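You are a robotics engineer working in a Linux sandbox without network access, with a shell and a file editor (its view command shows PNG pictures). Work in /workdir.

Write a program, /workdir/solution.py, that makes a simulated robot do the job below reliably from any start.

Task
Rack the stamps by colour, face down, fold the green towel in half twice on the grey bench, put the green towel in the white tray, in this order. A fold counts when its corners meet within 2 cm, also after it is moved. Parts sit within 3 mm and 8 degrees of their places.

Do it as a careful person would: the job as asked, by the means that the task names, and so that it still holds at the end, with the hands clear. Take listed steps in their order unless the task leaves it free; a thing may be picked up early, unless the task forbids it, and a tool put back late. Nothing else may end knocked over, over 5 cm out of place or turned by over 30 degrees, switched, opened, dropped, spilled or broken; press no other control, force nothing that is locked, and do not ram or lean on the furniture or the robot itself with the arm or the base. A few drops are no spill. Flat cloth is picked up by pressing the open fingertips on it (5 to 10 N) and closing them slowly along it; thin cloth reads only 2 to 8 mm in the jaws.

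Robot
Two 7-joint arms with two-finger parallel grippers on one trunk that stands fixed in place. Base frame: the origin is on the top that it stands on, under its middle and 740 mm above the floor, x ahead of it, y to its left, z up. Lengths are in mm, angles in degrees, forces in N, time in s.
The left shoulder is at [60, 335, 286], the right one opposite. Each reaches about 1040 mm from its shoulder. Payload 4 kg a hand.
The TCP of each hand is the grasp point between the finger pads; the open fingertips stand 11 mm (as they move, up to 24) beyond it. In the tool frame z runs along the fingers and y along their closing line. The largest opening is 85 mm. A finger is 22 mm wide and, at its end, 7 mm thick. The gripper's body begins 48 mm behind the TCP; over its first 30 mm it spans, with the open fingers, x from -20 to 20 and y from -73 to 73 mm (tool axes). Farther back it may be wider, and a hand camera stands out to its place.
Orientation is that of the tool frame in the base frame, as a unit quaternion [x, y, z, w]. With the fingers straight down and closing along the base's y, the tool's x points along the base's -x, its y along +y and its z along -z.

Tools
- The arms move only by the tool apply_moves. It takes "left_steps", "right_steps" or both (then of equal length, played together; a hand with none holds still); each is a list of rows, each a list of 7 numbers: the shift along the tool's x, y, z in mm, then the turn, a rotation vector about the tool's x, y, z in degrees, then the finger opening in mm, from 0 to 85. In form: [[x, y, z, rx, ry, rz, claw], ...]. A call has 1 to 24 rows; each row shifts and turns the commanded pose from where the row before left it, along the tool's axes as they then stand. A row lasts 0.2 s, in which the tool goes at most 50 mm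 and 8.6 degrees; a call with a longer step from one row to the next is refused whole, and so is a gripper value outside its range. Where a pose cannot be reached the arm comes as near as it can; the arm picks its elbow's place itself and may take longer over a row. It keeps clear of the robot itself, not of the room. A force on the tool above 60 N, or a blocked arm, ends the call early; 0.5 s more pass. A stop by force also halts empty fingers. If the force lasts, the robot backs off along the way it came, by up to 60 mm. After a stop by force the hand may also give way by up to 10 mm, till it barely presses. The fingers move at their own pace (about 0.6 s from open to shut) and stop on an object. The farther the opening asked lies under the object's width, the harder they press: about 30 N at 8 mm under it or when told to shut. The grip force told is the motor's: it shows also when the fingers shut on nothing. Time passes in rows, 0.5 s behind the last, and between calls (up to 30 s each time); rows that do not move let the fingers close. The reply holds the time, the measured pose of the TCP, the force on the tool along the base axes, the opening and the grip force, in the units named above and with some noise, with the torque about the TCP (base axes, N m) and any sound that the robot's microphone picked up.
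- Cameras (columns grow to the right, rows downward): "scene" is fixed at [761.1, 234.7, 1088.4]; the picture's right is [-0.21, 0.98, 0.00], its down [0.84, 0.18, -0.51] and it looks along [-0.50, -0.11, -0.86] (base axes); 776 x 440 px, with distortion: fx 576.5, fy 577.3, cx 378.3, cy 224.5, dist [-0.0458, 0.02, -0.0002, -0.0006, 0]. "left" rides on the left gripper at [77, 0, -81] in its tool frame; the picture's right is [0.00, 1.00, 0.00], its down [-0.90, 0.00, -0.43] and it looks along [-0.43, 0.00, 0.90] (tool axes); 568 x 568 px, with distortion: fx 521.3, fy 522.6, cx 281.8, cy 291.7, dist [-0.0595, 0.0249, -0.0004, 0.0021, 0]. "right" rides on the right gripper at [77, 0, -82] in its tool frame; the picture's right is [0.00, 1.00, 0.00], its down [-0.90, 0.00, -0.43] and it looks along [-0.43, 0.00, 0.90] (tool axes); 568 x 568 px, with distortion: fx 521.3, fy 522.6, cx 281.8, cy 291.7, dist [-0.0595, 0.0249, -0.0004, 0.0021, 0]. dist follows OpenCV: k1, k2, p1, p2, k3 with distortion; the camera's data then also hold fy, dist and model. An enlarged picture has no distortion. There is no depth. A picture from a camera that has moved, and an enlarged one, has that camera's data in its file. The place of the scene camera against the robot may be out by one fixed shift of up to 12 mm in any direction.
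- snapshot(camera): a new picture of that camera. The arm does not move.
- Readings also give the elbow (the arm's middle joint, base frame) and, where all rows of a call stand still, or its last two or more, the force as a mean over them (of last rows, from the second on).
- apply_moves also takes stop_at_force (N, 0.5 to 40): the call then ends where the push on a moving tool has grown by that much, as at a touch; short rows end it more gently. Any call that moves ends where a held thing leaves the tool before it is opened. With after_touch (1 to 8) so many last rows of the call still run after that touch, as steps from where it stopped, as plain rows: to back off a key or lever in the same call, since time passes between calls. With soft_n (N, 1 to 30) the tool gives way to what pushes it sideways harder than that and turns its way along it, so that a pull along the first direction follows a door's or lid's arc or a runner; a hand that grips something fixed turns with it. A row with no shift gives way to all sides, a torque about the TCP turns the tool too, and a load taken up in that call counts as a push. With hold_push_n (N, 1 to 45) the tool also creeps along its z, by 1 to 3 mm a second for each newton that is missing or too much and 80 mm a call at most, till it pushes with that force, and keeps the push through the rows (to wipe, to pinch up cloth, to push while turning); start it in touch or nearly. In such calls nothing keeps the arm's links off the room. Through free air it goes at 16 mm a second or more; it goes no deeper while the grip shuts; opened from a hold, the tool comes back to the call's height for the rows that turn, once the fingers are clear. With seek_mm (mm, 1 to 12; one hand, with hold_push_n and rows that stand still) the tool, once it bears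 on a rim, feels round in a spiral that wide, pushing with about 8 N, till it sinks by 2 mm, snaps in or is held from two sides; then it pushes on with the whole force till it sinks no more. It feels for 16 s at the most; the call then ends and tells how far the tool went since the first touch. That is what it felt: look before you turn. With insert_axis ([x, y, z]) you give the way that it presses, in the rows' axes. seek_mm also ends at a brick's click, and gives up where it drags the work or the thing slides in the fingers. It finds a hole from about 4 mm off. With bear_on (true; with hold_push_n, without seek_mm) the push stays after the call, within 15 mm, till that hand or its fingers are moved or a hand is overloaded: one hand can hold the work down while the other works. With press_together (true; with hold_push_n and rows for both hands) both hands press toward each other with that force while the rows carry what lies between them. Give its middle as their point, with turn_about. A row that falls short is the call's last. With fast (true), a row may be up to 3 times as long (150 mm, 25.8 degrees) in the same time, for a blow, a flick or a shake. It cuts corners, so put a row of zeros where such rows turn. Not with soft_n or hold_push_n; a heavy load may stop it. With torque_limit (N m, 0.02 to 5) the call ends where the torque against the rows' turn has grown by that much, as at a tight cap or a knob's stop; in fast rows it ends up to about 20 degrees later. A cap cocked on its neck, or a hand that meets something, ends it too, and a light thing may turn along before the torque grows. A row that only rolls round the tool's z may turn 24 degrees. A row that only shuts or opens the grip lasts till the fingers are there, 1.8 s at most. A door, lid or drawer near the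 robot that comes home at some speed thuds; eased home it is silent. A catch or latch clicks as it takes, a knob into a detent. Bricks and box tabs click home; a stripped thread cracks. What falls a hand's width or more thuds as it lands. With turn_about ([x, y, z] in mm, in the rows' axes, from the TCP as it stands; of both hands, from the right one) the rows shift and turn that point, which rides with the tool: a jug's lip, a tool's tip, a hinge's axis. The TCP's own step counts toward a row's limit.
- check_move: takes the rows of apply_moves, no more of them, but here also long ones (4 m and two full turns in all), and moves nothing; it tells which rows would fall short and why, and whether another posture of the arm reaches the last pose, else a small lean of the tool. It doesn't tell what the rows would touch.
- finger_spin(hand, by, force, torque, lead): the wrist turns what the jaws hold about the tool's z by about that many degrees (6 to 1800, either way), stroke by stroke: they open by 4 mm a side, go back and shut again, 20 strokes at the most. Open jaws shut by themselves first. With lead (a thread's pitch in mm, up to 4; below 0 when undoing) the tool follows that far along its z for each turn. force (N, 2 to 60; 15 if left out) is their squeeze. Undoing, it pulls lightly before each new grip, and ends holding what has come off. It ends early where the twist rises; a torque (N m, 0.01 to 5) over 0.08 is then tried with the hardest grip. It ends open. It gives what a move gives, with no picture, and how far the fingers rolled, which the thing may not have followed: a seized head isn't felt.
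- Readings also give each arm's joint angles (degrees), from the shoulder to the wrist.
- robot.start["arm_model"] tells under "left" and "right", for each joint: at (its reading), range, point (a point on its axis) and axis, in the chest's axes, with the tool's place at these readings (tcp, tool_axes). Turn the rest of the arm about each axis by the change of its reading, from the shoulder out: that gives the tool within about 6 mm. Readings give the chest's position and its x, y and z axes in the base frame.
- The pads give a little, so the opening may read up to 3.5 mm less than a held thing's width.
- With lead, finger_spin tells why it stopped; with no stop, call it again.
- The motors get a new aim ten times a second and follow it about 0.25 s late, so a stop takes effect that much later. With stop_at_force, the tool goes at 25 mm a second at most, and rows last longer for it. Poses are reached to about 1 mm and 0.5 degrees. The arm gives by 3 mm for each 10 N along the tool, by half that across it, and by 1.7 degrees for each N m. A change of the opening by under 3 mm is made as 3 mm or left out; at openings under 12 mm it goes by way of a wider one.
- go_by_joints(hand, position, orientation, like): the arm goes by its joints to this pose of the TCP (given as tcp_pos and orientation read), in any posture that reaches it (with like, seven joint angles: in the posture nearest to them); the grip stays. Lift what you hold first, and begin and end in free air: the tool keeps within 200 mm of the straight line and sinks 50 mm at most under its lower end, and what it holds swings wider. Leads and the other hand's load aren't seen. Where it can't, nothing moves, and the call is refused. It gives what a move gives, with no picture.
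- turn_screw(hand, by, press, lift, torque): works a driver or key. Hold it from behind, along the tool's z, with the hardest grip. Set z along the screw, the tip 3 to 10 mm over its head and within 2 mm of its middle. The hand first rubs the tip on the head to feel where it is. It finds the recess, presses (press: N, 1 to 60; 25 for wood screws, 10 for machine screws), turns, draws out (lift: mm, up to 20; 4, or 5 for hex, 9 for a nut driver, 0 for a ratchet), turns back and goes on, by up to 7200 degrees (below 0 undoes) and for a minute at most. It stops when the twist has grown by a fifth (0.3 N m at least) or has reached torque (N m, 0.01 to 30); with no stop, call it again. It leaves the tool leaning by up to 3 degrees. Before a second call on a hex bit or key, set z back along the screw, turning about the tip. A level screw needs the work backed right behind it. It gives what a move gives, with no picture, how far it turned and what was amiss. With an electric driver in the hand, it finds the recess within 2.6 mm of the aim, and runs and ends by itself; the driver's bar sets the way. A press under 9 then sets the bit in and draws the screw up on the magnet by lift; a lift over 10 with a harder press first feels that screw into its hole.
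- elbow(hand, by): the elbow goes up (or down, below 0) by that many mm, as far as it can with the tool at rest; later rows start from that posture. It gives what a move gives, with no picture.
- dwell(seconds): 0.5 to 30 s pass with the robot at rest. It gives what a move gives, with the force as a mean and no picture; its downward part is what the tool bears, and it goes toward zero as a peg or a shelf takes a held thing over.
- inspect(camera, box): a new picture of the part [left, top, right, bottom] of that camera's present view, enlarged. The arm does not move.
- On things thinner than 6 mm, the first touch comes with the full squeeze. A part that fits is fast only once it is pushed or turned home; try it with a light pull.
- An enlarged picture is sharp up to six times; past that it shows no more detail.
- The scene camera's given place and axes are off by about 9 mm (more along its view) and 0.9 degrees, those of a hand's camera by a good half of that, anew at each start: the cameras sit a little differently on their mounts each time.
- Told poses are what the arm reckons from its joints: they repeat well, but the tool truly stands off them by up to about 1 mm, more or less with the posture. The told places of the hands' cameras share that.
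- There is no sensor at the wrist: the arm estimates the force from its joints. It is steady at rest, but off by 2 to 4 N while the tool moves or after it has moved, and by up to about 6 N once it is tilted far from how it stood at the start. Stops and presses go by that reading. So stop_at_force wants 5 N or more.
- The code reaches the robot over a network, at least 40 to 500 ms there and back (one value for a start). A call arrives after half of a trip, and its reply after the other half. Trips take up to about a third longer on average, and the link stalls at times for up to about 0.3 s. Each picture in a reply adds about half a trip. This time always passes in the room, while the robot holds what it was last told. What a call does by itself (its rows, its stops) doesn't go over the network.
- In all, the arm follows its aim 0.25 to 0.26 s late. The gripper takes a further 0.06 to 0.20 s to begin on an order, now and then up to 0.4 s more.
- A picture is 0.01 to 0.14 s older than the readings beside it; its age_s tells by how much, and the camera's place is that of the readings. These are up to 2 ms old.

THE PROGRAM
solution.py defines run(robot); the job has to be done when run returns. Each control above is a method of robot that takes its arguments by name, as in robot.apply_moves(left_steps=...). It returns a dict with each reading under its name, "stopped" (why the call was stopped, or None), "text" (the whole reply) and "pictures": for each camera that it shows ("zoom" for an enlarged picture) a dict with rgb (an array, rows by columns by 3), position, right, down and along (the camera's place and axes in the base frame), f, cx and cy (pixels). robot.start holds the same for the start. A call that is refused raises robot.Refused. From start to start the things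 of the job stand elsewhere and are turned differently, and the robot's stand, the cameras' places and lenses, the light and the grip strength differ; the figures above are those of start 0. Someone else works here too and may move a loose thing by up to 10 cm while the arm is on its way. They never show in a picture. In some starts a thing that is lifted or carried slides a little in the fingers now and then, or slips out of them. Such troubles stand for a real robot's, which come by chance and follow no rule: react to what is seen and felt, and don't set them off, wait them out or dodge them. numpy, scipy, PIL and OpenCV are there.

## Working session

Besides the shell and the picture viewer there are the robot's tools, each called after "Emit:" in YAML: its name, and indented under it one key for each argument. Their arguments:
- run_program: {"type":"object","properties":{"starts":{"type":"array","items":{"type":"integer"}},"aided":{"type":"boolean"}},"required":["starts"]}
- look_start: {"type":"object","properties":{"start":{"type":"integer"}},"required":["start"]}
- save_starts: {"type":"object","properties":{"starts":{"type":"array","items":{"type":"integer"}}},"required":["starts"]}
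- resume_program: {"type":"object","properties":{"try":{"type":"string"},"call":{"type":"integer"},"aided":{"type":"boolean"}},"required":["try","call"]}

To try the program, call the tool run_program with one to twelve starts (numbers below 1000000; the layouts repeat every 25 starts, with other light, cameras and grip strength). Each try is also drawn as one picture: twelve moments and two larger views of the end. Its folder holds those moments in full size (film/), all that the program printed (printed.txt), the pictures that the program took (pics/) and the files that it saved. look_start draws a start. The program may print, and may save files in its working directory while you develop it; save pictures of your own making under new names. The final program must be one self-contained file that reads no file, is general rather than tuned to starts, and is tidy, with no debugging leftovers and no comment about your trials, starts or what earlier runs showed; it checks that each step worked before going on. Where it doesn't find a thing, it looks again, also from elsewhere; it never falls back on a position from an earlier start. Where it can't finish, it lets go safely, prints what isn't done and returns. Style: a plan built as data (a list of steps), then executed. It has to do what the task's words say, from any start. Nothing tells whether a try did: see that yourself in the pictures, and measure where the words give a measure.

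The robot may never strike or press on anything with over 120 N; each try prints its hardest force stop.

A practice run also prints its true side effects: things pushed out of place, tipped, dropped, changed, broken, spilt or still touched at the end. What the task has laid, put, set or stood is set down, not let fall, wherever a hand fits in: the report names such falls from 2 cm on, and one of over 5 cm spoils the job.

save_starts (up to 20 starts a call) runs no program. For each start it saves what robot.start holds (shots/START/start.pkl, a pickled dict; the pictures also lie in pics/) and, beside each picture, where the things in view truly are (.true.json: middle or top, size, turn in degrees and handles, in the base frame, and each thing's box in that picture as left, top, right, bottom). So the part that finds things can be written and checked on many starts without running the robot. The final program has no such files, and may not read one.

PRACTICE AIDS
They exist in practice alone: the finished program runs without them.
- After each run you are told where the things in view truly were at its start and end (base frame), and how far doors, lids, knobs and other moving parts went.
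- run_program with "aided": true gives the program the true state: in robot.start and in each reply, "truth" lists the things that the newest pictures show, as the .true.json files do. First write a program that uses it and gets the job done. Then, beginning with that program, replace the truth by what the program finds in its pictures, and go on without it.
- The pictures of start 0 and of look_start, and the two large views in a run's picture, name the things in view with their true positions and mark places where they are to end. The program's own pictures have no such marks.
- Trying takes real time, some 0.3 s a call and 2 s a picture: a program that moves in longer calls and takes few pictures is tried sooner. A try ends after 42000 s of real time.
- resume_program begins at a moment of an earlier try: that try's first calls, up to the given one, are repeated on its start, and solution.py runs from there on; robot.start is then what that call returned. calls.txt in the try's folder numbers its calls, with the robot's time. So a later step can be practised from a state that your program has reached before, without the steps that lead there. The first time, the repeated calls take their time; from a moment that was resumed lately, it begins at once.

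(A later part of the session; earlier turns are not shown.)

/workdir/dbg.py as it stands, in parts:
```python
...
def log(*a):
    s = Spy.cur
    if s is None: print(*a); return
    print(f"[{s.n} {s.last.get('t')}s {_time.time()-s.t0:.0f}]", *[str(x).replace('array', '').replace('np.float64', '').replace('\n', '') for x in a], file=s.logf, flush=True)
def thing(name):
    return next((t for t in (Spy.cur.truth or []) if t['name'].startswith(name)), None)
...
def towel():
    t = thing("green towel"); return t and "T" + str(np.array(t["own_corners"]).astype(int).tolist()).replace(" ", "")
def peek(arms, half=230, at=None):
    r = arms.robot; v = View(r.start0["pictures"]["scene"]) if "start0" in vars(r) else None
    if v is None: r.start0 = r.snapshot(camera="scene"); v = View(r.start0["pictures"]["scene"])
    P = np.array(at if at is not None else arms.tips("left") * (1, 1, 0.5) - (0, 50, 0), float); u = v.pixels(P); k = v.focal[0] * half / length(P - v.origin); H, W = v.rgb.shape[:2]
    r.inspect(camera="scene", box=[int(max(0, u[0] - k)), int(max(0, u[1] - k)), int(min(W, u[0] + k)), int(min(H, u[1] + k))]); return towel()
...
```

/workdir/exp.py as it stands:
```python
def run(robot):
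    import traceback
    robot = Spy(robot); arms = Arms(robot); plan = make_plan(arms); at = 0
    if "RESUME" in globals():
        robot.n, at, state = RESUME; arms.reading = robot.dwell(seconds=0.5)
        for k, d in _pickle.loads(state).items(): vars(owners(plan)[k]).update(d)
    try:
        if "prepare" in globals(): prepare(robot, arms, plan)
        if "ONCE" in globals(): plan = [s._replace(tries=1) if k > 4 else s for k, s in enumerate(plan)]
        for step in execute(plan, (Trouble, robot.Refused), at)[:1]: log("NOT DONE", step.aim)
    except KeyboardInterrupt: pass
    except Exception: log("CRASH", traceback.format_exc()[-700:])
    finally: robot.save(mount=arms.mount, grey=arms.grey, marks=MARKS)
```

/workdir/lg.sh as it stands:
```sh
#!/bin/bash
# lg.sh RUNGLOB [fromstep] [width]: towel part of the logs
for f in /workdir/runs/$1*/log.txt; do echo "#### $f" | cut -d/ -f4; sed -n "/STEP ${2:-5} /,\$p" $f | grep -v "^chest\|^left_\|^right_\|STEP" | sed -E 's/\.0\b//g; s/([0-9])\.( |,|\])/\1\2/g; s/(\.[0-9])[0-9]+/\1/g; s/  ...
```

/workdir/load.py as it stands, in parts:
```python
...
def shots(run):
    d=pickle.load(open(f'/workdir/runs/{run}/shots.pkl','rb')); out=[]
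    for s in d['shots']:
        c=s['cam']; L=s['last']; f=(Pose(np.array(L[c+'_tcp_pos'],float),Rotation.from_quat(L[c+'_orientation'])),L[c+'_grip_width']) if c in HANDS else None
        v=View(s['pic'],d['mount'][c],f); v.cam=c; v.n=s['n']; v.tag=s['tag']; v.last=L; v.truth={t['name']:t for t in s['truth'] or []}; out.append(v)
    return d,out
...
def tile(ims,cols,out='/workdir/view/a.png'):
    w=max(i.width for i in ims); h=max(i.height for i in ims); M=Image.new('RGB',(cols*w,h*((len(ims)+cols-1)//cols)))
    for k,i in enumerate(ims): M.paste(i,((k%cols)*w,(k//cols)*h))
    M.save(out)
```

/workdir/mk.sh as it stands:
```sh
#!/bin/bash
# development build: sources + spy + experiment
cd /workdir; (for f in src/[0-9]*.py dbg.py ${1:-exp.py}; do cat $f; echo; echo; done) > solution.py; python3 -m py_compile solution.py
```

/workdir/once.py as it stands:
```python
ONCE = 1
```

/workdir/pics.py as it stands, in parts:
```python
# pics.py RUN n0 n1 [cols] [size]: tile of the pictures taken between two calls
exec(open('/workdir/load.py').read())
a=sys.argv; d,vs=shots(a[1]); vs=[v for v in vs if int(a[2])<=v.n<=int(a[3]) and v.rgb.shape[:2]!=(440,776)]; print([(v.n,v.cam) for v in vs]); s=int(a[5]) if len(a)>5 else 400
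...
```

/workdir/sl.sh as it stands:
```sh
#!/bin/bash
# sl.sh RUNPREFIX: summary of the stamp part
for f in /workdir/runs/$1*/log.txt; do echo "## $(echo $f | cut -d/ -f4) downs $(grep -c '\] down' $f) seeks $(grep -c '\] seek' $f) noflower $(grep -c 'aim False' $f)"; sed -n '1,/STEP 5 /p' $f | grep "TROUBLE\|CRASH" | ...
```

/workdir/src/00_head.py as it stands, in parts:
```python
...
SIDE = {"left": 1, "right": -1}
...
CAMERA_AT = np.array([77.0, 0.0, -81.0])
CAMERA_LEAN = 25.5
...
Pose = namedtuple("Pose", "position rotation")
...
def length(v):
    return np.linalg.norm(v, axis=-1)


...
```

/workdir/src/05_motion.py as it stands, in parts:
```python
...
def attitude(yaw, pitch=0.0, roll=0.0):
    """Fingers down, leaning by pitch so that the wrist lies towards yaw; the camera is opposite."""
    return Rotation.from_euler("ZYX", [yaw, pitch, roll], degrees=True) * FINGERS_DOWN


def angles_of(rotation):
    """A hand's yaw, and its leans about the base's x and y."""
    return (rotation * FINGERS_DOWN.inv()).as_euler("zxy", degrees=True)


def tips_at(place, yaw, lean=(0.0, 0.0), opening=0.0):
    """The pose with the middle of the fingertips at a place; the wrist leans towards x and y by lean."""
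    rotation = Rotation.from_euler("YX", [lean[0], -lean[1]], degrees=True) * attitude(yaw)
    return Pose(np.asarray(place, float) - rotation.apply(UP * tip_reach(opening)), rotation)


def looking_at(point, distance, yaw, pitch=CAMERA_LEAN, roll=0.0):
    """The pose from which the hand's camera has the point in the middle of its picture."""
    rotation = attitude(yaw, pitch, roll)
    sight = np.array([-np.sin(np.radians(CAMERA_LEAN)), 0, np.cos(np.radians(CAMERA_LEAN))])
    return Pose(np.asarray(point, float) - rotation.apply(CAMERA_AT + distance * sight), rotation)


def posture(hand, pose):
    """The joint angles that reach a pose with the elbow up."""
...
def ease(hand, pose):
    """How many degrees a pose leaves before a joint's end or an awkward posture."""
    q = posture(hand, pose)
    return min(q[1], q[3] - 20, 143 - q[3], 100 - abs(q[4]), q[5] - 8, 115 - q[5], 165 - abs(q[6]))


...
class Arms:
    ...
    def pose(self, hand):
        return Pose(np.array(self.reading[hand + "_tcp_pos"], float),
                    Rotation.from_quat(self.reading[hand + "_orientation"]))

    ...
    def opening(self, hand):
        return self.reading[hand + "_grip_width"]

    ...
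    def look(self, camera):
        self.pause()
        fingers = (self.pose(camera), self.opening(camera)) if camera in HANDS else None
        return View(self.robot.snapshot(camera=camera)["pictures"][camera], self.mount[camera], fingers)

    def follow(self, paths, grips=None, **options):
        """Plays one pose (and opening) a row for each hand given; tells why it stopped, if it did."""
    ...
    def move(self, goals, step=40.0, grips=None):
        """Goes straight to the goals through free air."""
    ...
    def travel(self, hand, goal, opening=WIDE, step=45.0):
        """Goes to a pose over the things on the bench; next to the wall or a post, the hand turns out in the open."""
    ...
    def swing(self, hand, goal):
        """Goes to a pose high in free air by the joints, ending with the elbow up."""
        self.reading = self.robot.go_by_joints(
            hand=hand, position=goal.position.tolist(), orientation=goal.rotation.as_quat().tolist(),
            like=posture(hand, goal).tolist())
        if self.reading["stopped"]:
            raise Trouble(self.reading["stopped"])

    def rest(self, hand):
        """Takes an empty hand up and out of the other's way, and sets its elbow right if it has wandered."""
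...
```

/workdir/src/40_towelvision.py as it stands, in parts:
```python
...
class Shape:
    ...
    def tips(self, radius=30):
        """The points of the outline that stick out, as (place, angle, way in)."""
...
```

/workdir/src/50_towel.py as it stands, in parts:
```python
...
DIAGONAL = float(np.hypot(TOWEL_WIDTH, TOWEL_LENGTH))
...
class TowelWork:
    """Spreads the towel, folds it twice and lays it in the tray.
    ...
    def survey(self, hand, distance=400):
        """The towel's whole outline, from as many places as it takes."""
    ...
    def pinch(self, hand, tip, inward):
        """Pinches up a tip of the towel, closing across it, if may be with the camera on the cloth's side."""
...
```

View /workdir/view/a.png

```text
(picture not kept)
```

```bash
cd /workdir && cat > pics2.py <<'E'
# pics2.py cols size RUN:n,n,n RUN:n,n ...: tile of chosen pictures
exec(open('/workdir/load.py').read())
a=sys.argv; s=int(a[2]); ims=[]
for spec in a[3:]:
    r,ns=spec.split(':'); d,vs=shots(r if '_' in r else r.replace('/','_start'))
    for n in ns.split(','):
        lo,hi=(n.split('-')*2)[:2]
        for v in vs:
            if int(lo)<=v.n<=int(hi) and v.rgb.shape[:2]!=(440,776):
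                im=Image.fromarray(v.rgb.astype('uint8')); im.thumbnail((s,s)) if max(im.size)>s else None; ImageDraw.Draw(im).text((4,4),f'{r[-3:]} {v.n}',fill=(255,0,0)); ims.append(im)
tile(ims,int(a[1]))
E
python3 pics2.py 5 320 037/122:255-275,300,307,343,352,359 037/121:281,291,317,324,429,436,450-459
```

```text
(no output)
```

View /workdir/view/a.png

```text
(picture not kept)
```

```bash
cd /workdir && python3 pics2.py 3 568 037/121:436,459 037/101:370,386 037/100:391,461
```

```text
(no output)
```

View /workdir/view/a.png

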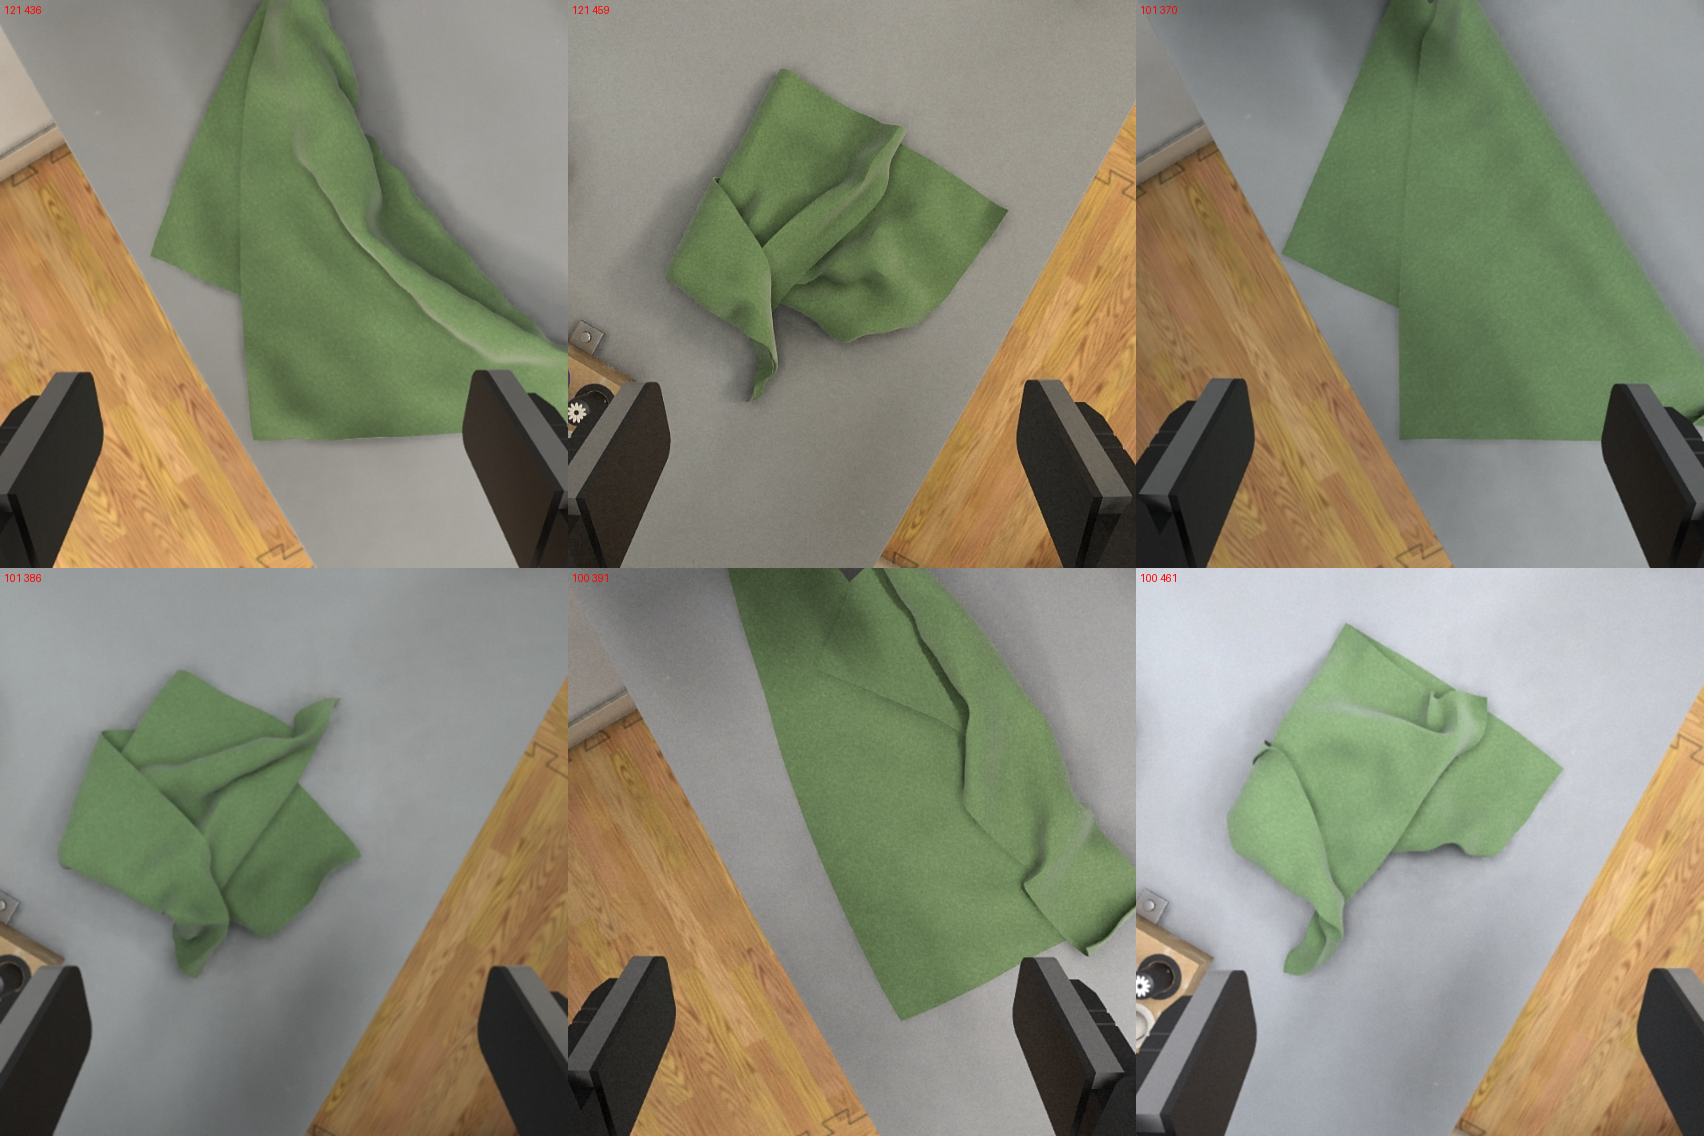

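```bash
cd /workdir
cat > x1.py <<'E'
LAST = 5
def _draw_out(self):
    arms = self.arms
    arms.rest("left")
    shape = self.survey("right")
    def merit(found):
        tip, angle, _ = found
        awkward = max(0, 160 - tip[0], tip[0] - self.edge + 30, -200 - tip[1])
        return length(tip - self.place) / 3 - angle / 2 + tip[0] / 10 - awkward
    tip, _, inward = max(shape.tips(), key=merit)
    self.pinch("right", tip, inward)
    x, yaw = self.edge - 100, self.twist["right"] - 90
    arms.move({"right": Pose(np.array([x + 20, arms.tips("right")[1] / 2 + 90, 220]), arms.pose("right").rotation)})
    top = tips_at((x, 120, DIAGONAL + 10), yaw, (0, -45))
    arms.move({"right": top}, 30)
    def see(tag):
        peek(arms, 280, (x, 120, 250)); c = np.array(thing("green towel")["own_corners"]); log(tag, (arms.tips("right")[2] - c[:, 2]).round(), towel(), arms.opening("right"))
    see("hang")
    try:
        arms.travel("left", looking_at((x, 120, 250), 520, 75, 90))
        arms.look("left")
    except Trouble as t: log("no side view", t)
    see("later")
    def shake(v, n):
        v = np.array(v, float)
        log(arms.follow({"right": [Pose(top.position + s * v, top.rotation) for s in [0.5] + [-0.5, 0.5] * n + [0, 0, 0, 0]]}, fast=True))
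    def slow(v, n):
        v = np.array(v, float)
        log(arms.follow({"right": [Pose(top.position + s * v, top.rotation) for s in [1, 0, -1, 0] * n + [0, 0, 0]]}, fast=True))
    shake((0, 0, -140), 5); see("vertical"); arms.look("left")
    shake((0, 140, 0), 5); see("lateral y"); arms.look("left")
    shake((140, 0, 0), 5); see("lateral x"); arms.look("left")
    slow((0, 130, 0), 3); see("wide y"); arms.look("left")
TowelWork.draw_out = _draw_out
E
./mk.sh "once.py x1.py exp.py" && python3 - <<'E'
exec(open('/workdir/load.py').read())
for yaw in (45,60,75,90):
  for pitch in (70,80,90,100):
    p=looking_at((350,120,250),520,yaw,pitch); print(yaw,pitch,p.position.round(),posture('left',p).round(),round(ease('left',p)))
E
```

```text
45 70 [573. 343. 521.] [-17.  66.   0.   0. -94. 154.  75.] -39
45 80 [602. 372. 462.] [ -19.   74.    0.    0.   80. -154. -106.] -162
45 90 [625. 395. 397.] [ -20.   82.    0.    0.   74. -154. -107.] -162
45 100 [638. 408. 327.] [ -20.   91.    0.    0.   69. -154. -109.] -162
60 70 [507. 393. 521.] [-28.  63.   0.   0. -96. 150.  71.] -35
60 80 [528. 429. 462.] [ -30.   72.    0.    0.   79. -150. -108.] -158
60 90 [544. 456. 397.] [ -32.   82.    0.    0.   75. -151. -107.] -159
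60 100 [554. 473. 327.] [ -32.   91.    0.    0.   71. -151. -106.] -159
75 70 [431. 424. 521.] [-40.  40.   0.  47. -61. 142. 112.] -27
75 80 [442. 465. 462.] [-43.  49.   0.  49. -61. 143. 119.] -28
75 90 [451. 495. 397.] [-45.  60.   0.  49. -61. 145. 124.] -30
75 100 [456. 514. 327.] [-45.  71.   0.  48. -62. 147. 128.] -32
90 70 [350. 435. 521.] [-54.  25.   0.  72. -52. 135. 124.] -20
90 80 [350. 477. 462.] [-57.  35.   0.  76. -49. 135. 134.] -20
90 90 [350. 508. 397.] [-59.  47.   0.  77. -47. 135. 143.] -20
90 100 [350. 528. 327.] [-60.  59.   0.  77. -45. 136. 150.] -21
```

```bash
cd /workdir && cat >> dbg.py <<'E'
def side_pose(target, hand="left", dist=480):
    best = None; sight = np.array([-np.sin(np.radians(CAMERA_LEAN)), 0, np.cos(np.radians(CAMERA_LEAN))])
    for az in (30, 45, 60, 75, 90):
        for el in (15, 30):
            for roll in (0, 90, 180, 270):
                r = attitude(az * SIDE[hand], 90 - el + CAMERA_LEAN) * Rotation.from_rotvec(sight * roll, degrees=True)
                p = Pose(np.array(target, float) - r.apply(CAMERA_AT + dist * sight), r); e = min(ease(hand, p), 10) - el / 10
                if best is None or e > best[0]: best = (e, p, az, el, roll)
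    return best
E
python3 - <<'E'
exec(open('/workdir/load.py').read())
for t in ((350,120,250),(350,0,250),(350,-100,250)):
  b=side_pose(t); print(b[0],b[2:],b[1].position,posture('left',b[1]).round(),angles_of(b[1].rotation))
E
```

```text
4.175288751065111 (90, 15, 270) [315.37 481.01 346.73] [-74.  31.   0. 104. -44. 109.  67.] [-121.9   -60.67  -61.51]
8.5 (75, 15, 270) [409.99 357.67 346.73] [-48.  31.   0. 105. -53. 103.  62.] [-146.09  -72.47  -39.15]
8.5 (60, 15, 270) [500.51 229.95 346.73] [-24.  38.   0.  91. -62. 101.  52.] [157.87 -76.    15.11]
```

```bash
cd /workdir && python3 - <<'E'
s=open('x1.py').read()
s=s.replace('arms.travel("left", looking_at((x, 120, 250), 520, 75, 90))','arms.swing("left", side_pose((x, 0, 250), dist=520)[1])').replace('(x, 120,','(x, 0,').replace('yaw, (0, -45))','yaw, (20, -35))')
open('x1.py','w').write(s)
exec(open('/workdir/load.py').read())
for yaw in (-90,-270):
  for d in ((0,0,70),(0,0,-70),(0,130,0),(0,-130,0),(70,0,0),(-70,0,0)):
    for lean in ((20,-35),(40,-20)):
      p=tips_at(np.array((350,0,492))+d,yaw,lean); print(yaw,d,lean,posture('right',p).round(),round(ease('right',p)))
E
```

```text
-90 (0, 0, 70) (20, -35) [ 20.  17.   0.  49. -43. 112.  46.] 3
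-90 (0, 0, 70) (40, -20) [ 24.  46.   0.   0. -67. 143.   6.] -28
-90 (0, 0, -70) (20, -35) [ 20.  13.   0.  80. -39.  91.  64.] 13
-90 (0, 0, -70) (40, -20) [ 24.  32.   0.  55. -39. 117.  48.] -2
-90 (0, 130, 0) (20, -35) [ 35.  23.   0.  53. -39.  95.  42.] 20
-90 (0, 130, 0) (40, -20) [ 35.  53.   0.   0. -57. 132.   9.] -20
-90 (0, -130, 0) (20, -35) [  1.  10.   0.  71. -39. 112.  71.] 3
-90 (0, -130, 0) (40, -20) [ 10.  27.   0.  49. -37. 133.  54.] -18
-90 (70, 0, 0) (20, -35) [ 17.  24.   0.  52. -41. 107.  55.] 8
-90 (70, 0, 0) (40, -20) [ 21.  53.   0.   0. -60. 142.  18.] -27
-90 (-70, 0, 0) (20, -35) [ 24.   4.   0.  78. -40.  97.  54.] 4
-90 (-70, 0, 0) (40, -20) [ 27.  23.   0.  56. -42. 121.  40.] -6
-270 (0, 0, 70) (20, -35) [  20.   17.    0.   49.  -43.  112. -134.] 3
-270 (0, 0, 70) (40, -20) [  24.   46.    0.    0.  -67.  143. -174.] -28
-270 (0, 0, -70) (20, -35) [  20.   13.    0.   80.  -39.   91. -116.] 13
-270 (0, 0, -70) (40, -20) [  24.   32.    0.   55.  -39.  117. -132.] -2
-270 (0, 130, 0) (20, -35) [  35.   23.    0.   53.  -39.   95. -138.] 20
-270 (0, 130, 0) (40, -20) [  35.   53.    0.    0.  -57.  132. -171.] -20
-270 (0, -130, 0) (20, -35) [   1.   10.    0.   71.  -39.  112. -109.] 3
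-270 (0, -130, 0) (40, -20) [  10.   27.    0.   49.  -37.  133. -126.] -18
-270 (70, 0, 0) (20, -35) [  17.   24.    0.   52.  -41.  107. -125.] 8
-270 (70, 0, 0) (40, -20) [  21.   53.    0.    0.  -60.  142. -162.] -27
-270 (-70, 0, 0) (20, -35) [  24.    4.    0.   78.  -40.   97. -126.] 4
-270 (-70, 0, 0) (40, -20) [  27.   23.    0.   56.  -42.  121. -140.] -6
```

```bash
cd /workdir && sed -i 's/yaw, (20, -35))/yaw, (18, -38))/' x1.py && ./mk.sh "once.py x1.py exp.py"
```

```text
(no output)
```

Emit:
run_program:
  starts: [100,101,121,122]
  aided: true

```text
start 100: the program ran to its end; ended at 879 s after 506 calls; force stops 0; side effects: clay towel is still touched; picture: runs/038_start100/film.png
truly, at the start (base frame, mm): red clay stamp middle [395.0, -86.0, 25.0], turned 113.0 degrees; orange clay stamp middle [279.0, -161.0, 25.0], turned 35.0 degrees; yellow clay stamp middle [425.0, -265.0, 25.0], turned 19.0 degrees; green clay stamp middle [268.0, -88.0, 25.0], turned 104.0 degrees; blue clay stamp middle [289.0, -46.0, 25.0], turned -169.0 degrees; purple clay stamp middle [270.0, -237.0, 25.0], turned -82.0 degrees; pink clay stamp middle [353.0, -228.0, 25.0], turned -128.0 degrees; white clay stamp middle [188.0, -277.0, 25.0], turned -42.0 degrees; black clay stamp middle [217.0, 8.0, 25.0], turned 40.0 degrees; green towel middle [178.0, 152.0, 19.0], its own corners [[239.0, 262.0, 1.0], [172.0, 189.0, 1.0], [37.0, 133.0, 14.0], [115.0, 54.0, 1.0]], 22% lying open; towel tray top [250.0, 510.0, 4.0], turned 90.0 degrees; white tray middle [250.0, 510.0, 15.0], turned 90.0 degrees
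truly, at the end (base frame, mm): red clay stamp middle [96.0, -214.0, 33.0], turned 68.0 degrees; orange clay stamp middle [95.0, -170.0, 33.0], turned 35.0 degrees; yellow clay stamp middle [96.0, -126.0, 33.0], turned 34.0 degrees; green clay stamp middle [140.0, -213.0, 33.0], turned 134.0 degrees; blue clay stamp middle [140.0, -169.0, 33.0], turned -168.0 degrees; purple clay stamp middle [140.0, -126.0, 33.0], turned -81.0 degrees; pink clay stamp middle [183.0, -214.0, 33.0], turned -123.0 degrees; white clay stamp middle [184.0, -170.0, 33.0], turned -41.0 degrees; black clay stamp middle [184.0, -126.0, 33.0], turned 129.0 degrees; green towel middle [375.0, 23.0, 331.0], its own corners [[345.0, 0.0, 448.0], [358.0, 6.0, 252.0], [353.0, 84.0, 116.0], [365.0, -44.0, 235.0]], 13% lying open; grey bench top [100.0, 150.0, 0.0], turned 90.0 degrees; towel tray top [250.0, 510.0, 4.0], turned 90.0 degrees; white tray middle [250.0, 510.0, 15.0], turned 90.0 degrees
rack the stamps by colour, face down: the purple stamp does not go into its hole
rack the stamps by colour, face down: the pink stamp does not go into its hole
rack the stamps by colour, face down: the pink stamp does not go into its hole

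start 101: the program ran to its end; ended at 480 s after 291 calls; force stops 0; side effects: clay towel is still touched; picture: runs/038_start101/film.png
truly, at the start (base frame, mm): red clay stamp middle [403.0, -49.0, 25.0], turned 134.0 degrees; orange clay stamp middle [259.0, -208.0, 25.0], turned 92.0 degrees; yellow clay stamp middle [366.0, 11.0, 25.0], turned 42.0 degrees; green clay stamp middle [241.0, -1.0, 25.0], turned 2.0 degrees; blue clay stamp middle [218.0, -195.0, 25.0], turned 61.0 degrees; purple clay stamp middle [208.0, -254.0, 25.0], turned -117.0 degrees; pink clay stamp middle [372.0, -186.0, 25.0], turned 98.0 degrees; white clay stamp middle [261.0, -287.0, 25.0], turned -95.0 degrees; black clay stamp middle [304.0, -25.0, 25.0], turned -47.0 degrees; green towel middle [219.0, 165.0, 16.0], its own corners [[335.0, 195.0, 1.0], [240.0, 190.0, 1.0], [84.0, 241.0, 1.0], [115.0, 91.0, 1.0]], 25% lying open; grey bench top [100.0, 150.0, 0.0], turned 90.0 degrees; towel tray top [250.0, 510.0, 4.0], turned 90.0 degrees
truly, at the end (base frame, mm): red clay stamp middle [97.0, -214.0, 33.0], turned 89.0 degrees; orange clay stamp middle [95.0, -171.0, 33.0], turned 106.0 degrees; yellow clay stamp middle [96.0, -125.0, 33.0], turned 42.0 degrees; green clay stamp middle [139.0, -215.0, 33.0], turned 107.0 degrees; blue clay stamp middle [139.0, -170.0, 33.0], turned 60.0 degrees; purple clay stamp middle [139.0, -126.0, 33.0], turned -132.0 degrees; pink clay stamp middle [183.0, -214.0, 33.0], turned 98.0 degrees; white clay stamp middle [184.0, -170.0, 33.0], turned -80.0 degrees; black clay stamp middle [184.0, -126.0, 33.0], turned 43.0 degrees; green towel middle [368.0, 23.0, 317.0], its own corners [[351.0, -24.0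, 461.0], [377.0, 68.0, 257.0], [397.0, 78.0, 99.0], [407.0, -55.0, 223.0]], 9% lying open; grey bench top [100.0, 150.0, 0.0], turned 90.0 degrees; towel tray top [250.0, 510.0, 4.0], turned 90.0 degrees; white tray middle [250.0, 510.0, 15.0], turned 90.0 degrees

start 121: the program ran to its end; ended at 443 s after 284 calls; force stops 0; side effects: clay towel is still touched; picture: runs/038_start121/film.png
truly, at the start (base frame, mm): red clay stamp middle [410.0, -84.0, 25.0], turned -36.0 degrees; orange clay stamp middle [145.0, -282.0, 25.0], turned -45.0 degrees; yellow clay stamp middle [307.0, -147.0, 25.0], turned 100.0 degrees; green clay stamp middle [289.0, 38.0, 25.0], turned 37.0 degrees; blue clay stamp middle [261.0, -91.0, 25.0], turned -178.0 degrees; purple clay stamp middle [381.0, -168.0, 25.0], turned 79.0 degrees; pink clay stamp middle [321.0, -191.0, 25.0], turned -23.0 degrees; white clay stamp middle [264.0, -372.0, 25.0], turned 63.0 degrees; black clay stamp middle [218.0, 12.0, 25.0], turned 117.0 degrees; green towel middle [202.0, 169.0, 18.0], its own corners [[317.0, 224.0, 1.0], [219.0, 210.0, 1.0], [53.0, 237.0, 1.0], [157.0, 105.0, 31.0]], 23% lying open; towel tray top [250.0, 510.0, 4.0], turned 90.0 degrees
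truly, at the end (base frame, mm): red clay stamp middle [97.0, -214.0, 33.0], turned -81.0 degrees; orange clay stamp middle [96.0, -169.0, 33.0], turned -89.0 degrees; yellow clay stamp middle [96.0, -125.0, 33.0], turned 85.0 degrees; green clay stamp middle [140.0, -214.0, 33.0], turned 37.0 degrees; blue clay stamp middle [140.0, -170.0, 33.0], turned -163.0 degrees; purple clay stamp middle [141.0, -125.0, 33.0], turned 78.0 degrees; pink clay stamp middle [184.0, -214.0, 33.0], turned -23.0 degrees; white clay stamp middle [184.0, -170.0, 33.0], turned -57.0 degrees; black clay stamp middle [184.0, -125.0, 33.0], turned 117.0 degrees; green towel middle [364.0, 24.0, 381.0], its own corners [[348.0, -14.0, 488.0], [365.0, 2.0, 328.0], [402.0, 93.0, 177.0], [334.0, -18.0, 254.0]], 13% lying open; grey bench top [100.0, 150.0, 0.0], turned 90.0 degrees; towel tray top [250.0, 510.0, 4.0], turned 90.0 degrees; white tray middle [250.0, 510.0, 15.0], turned 90.0 degrees

start 122: the program ran to its end; ended at 505 s after 303 calls; force stops 0; side effects: clay towel is still touched; picture: runs/038_start122/film.png
truly, at the start (base frame, mm): red clay stamp middle [392.0, -22.0, 25.0], turned -122.0 degrees; orange clay stamp middle [311.0, -103.0, 25.0], turned 100.0 degrees; yellow clay stamp middle [399.0, -126.0, 25.0], turned -128.0 degrees; green clay stamp middle [267.0, -31.0, 25.0], turned -154.0 degrees; blue clay stamp middle [230.0, -119.0, 25.0], turned 37.0 degrees; purple clay stamp middle [333.0, -192.0, 25.0], turned 126.0 degrees; pink clay stamp middle [383.0, -203.0, 25.0], turned -155.0 degrees; white clay stamp middle [386.0, -246.0, 25.0], turned -172.0 degrees; black clay stamp middle [366.0, 53.0, 25.0], turned 178.0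 degrees; green towel middle [169.0, 193.0, 20.0], its own corners [[220.0, 310.0, 2.0], [157.0, 240.0, 1.0], [21.0, 177.0, 1.0], [184.0, 107.0, 1.0]], 25% lying open; white tray middle [250.0, 510.0, 15.0], turned 90.0 degrees
truly, at the end (base frame, mm): red clay stamp middle [96.0, -214.0, 33.0], turned 178.0 degrees; orange clay stamp middle [97.0, -171.0, 33.0], turned 123.0 degrees; yellow clay stamp middle [97.0, -127.0, 33.0], turned -128.0 degrees; green clay stamp middle [140.0, -214.0, 33.0], turned 175.0 degrees; blue clay stamp middle [140.0, -170.0, 33.0], turned 37.0 degrees; purple clay stamp middle [140.0, -126.0, 33.0], turned 111.0 degrees; pink clay stamp middle [185.0, -214.0, 33.0], turned -141.0 degrees; white clay stamp middle [184.0, -171.0, 33.0], turned -172.0 degrees; black clay stamp middle [185.0, -126.0, 33.0], turned 178.0 degrees; green towel middle [377.0, 4.0, 359.0], its own corners [[346.0, -11.0, 472.0], [321.0, 104.0, 422.0], [393.0, 2.0, 122.0], [445.0, -79.0, 246.0]], 8% lying open; grey bench top [100.0, 150.0, 0.0], turned 90.0 degrees; towel tray top [250.0, 510.0, 4.0], turned 90.0 degrees; white tray middle [250.0, 510.0, 15.0], turned 90.0 degrees
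```

```bash
cd /workdir; ./lg.sh 038 5 230 | grep -v "elbow\|ease\|hold\| None"; ./sl.sh 038_start100 | head -60 | cut -c1-220; python3 - <<'E'
exec(open('/workdir/load.py').read())
ims=[]
for r in (100,101,121,122):
    d,vs=shots(f'038_start{r}'); vs=[v for v in vs if v.tag==5 and v.cam=='left']
    ims+=[Image.fromarray(np.rot90(v.rgb,3).astype('uint8')).crop((100,0,468,568)) for v in (vs[0],vs[-1])]
tile(ims,4)
E
```

```text
038_start100
478 pinch right [252 263 0] -122.7 180 25 0 T[[239,262,1],[172,189,1],[37,133,14],[115,54,1]]
486 hang [45 211 377 249] T[[354,3,446],[313,3,280],[394,59,114],[446,9,242]] 1.6
490 later [45 211 377 249] T[[355,3,446],[315,1,280],[401,51,114],[445,9,242]] 1.6
492 vertical [44 208 377 246] T[[355,0,448],[332,-20,284],[385,66,115],[445,22,246]] 1.6
496 lateral y [46 213 368 242] T[[353,6,446],[339,-5,279],[362,117,124],[422,56,250]] 1.6
500 lateral x [45 235 373 259] T[[356,8,447],[372,39,257],[436,52,119],[387,-27,233]] 1.6
504 wide y [42 221 362 215] T[[342,-7,450],[325,-80,271],[291,-89,130],[287,-111,277]] 1.6
038_start101
264 pinch right [343 188 0] -170.9 180 0 0 T[[335,195,1],[240,190,1],[84,241,1],[115,91,1]]
271 hang [34 234 393 259] T[[348,-19,457],[345,51,257],[363,-49,98],[312,64,232]] 1.7
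275 later [34 234 393 260] T[[348,-19,457],[342,43,257],[380,-45,98],[308,49,231]] 1.7
277 vertical [34 236 395 259] T[[348,-20,459],[355,44,257],[385,-42,98],[297,44,234]] 1.7
281 lateral y [34 236 395 253] T[[347,-19,458],[365,55,256],[369,-42,97],[294,76,239]] 1.7
285 lateral x [34 229 394 267] T[[347,-22,458],[428,54,263],[413,-31,98],[429,-54,225]] 1.7
289 wide y [28 238 375 223] T[[353,-28,464],[345,-1,254],[350,-118,117],[472,-138,269]] 1.7
038_start121
257 pinch right [318 224 0] -112.2 180 -25 0 T[[317,224,1],[219,210,1],[53,237,1],[157,105,31]]
264 hang [5 104 301 233] T[[349,-14,487],[410,10,388],[367,29,191],[323,-17,259]] 3.5
268 later [4 117 309 234] T[[349,-14,487],[408,-7,374],[389,7,182],[333,-15,257]] 3.5
270 vertical [5 125 314 235] T[[348,-14,488],[397,-20,368],[387,-10,179],[344,-17,258]] 3.5
274 lateral y [4 166 322 240] T[[349,-14,488],[366,4,326],[403,60,170],[342,-12,252]] 3.5
278 lateral x [4 161 310 237] T[[349,-15,488],[402,17,331],[455,16,182],[375,-33,255]] 3.5
282 wide y [4 163 320 233] T[[348,-14,488],[367,-8,329],[420,41,172],[350,-41,259]] 3.5
038_start122
275 pinch right [223 308 0] -94.8 0 0 0 T[[220,310,2],[157,240,1],[21,177,1],[184,107,1]]
283 hang [20 80 354 221] T[[347,-10,473],[361,59,413],[385,57,139],[376,-4,272]] 3.2
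287 later [20 82 355 221] T[[347,-10,473],[360,56,411],[384,46,138],[373,-10,272]] 3.2
289 vertical [20 83 356 221] T[[346,-12,472],[365,52,409],[386,39,136],[371,-14,271]] 3.2
293 lateral y [21 92 363 239] T[[346,-11,471],[366,23,400],[356,7,129],[336,68,253]] 3.2
297 lateral x [21 87 356 243] T[[347,-11,471],[389,56,405],[459,-8,136],[399,53,249]] 3.2
301 wide y [20 89 333 218] T[[346,-11,472],[301,44,403],[272,-107,159],[295,-138,274]] 3.2
## 038_start100 downs 22 seeks 4 noflower 0
[124 211.0s 221] TROUBLE rack the stamps by colour, face down the purple stamp does not go into its hole
[277 461.5s 474] TROUBLE rack the stamps by colour, face down the pink stamp does not go into its hole
[331 573.4s 598] TROUBLE rack the stamps by colour, face down the pink stamp does not go into its hole
```

View /workdir/view/a.png

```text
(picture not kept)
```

```bash
cd /workdir
python3 pics2.py 4 400 037/100:444,504 037/102:321,389 037/103:297,351,401 037/104:299,352 037/123:347 037/103:424 037/104:371
```

```text
(no output)
```

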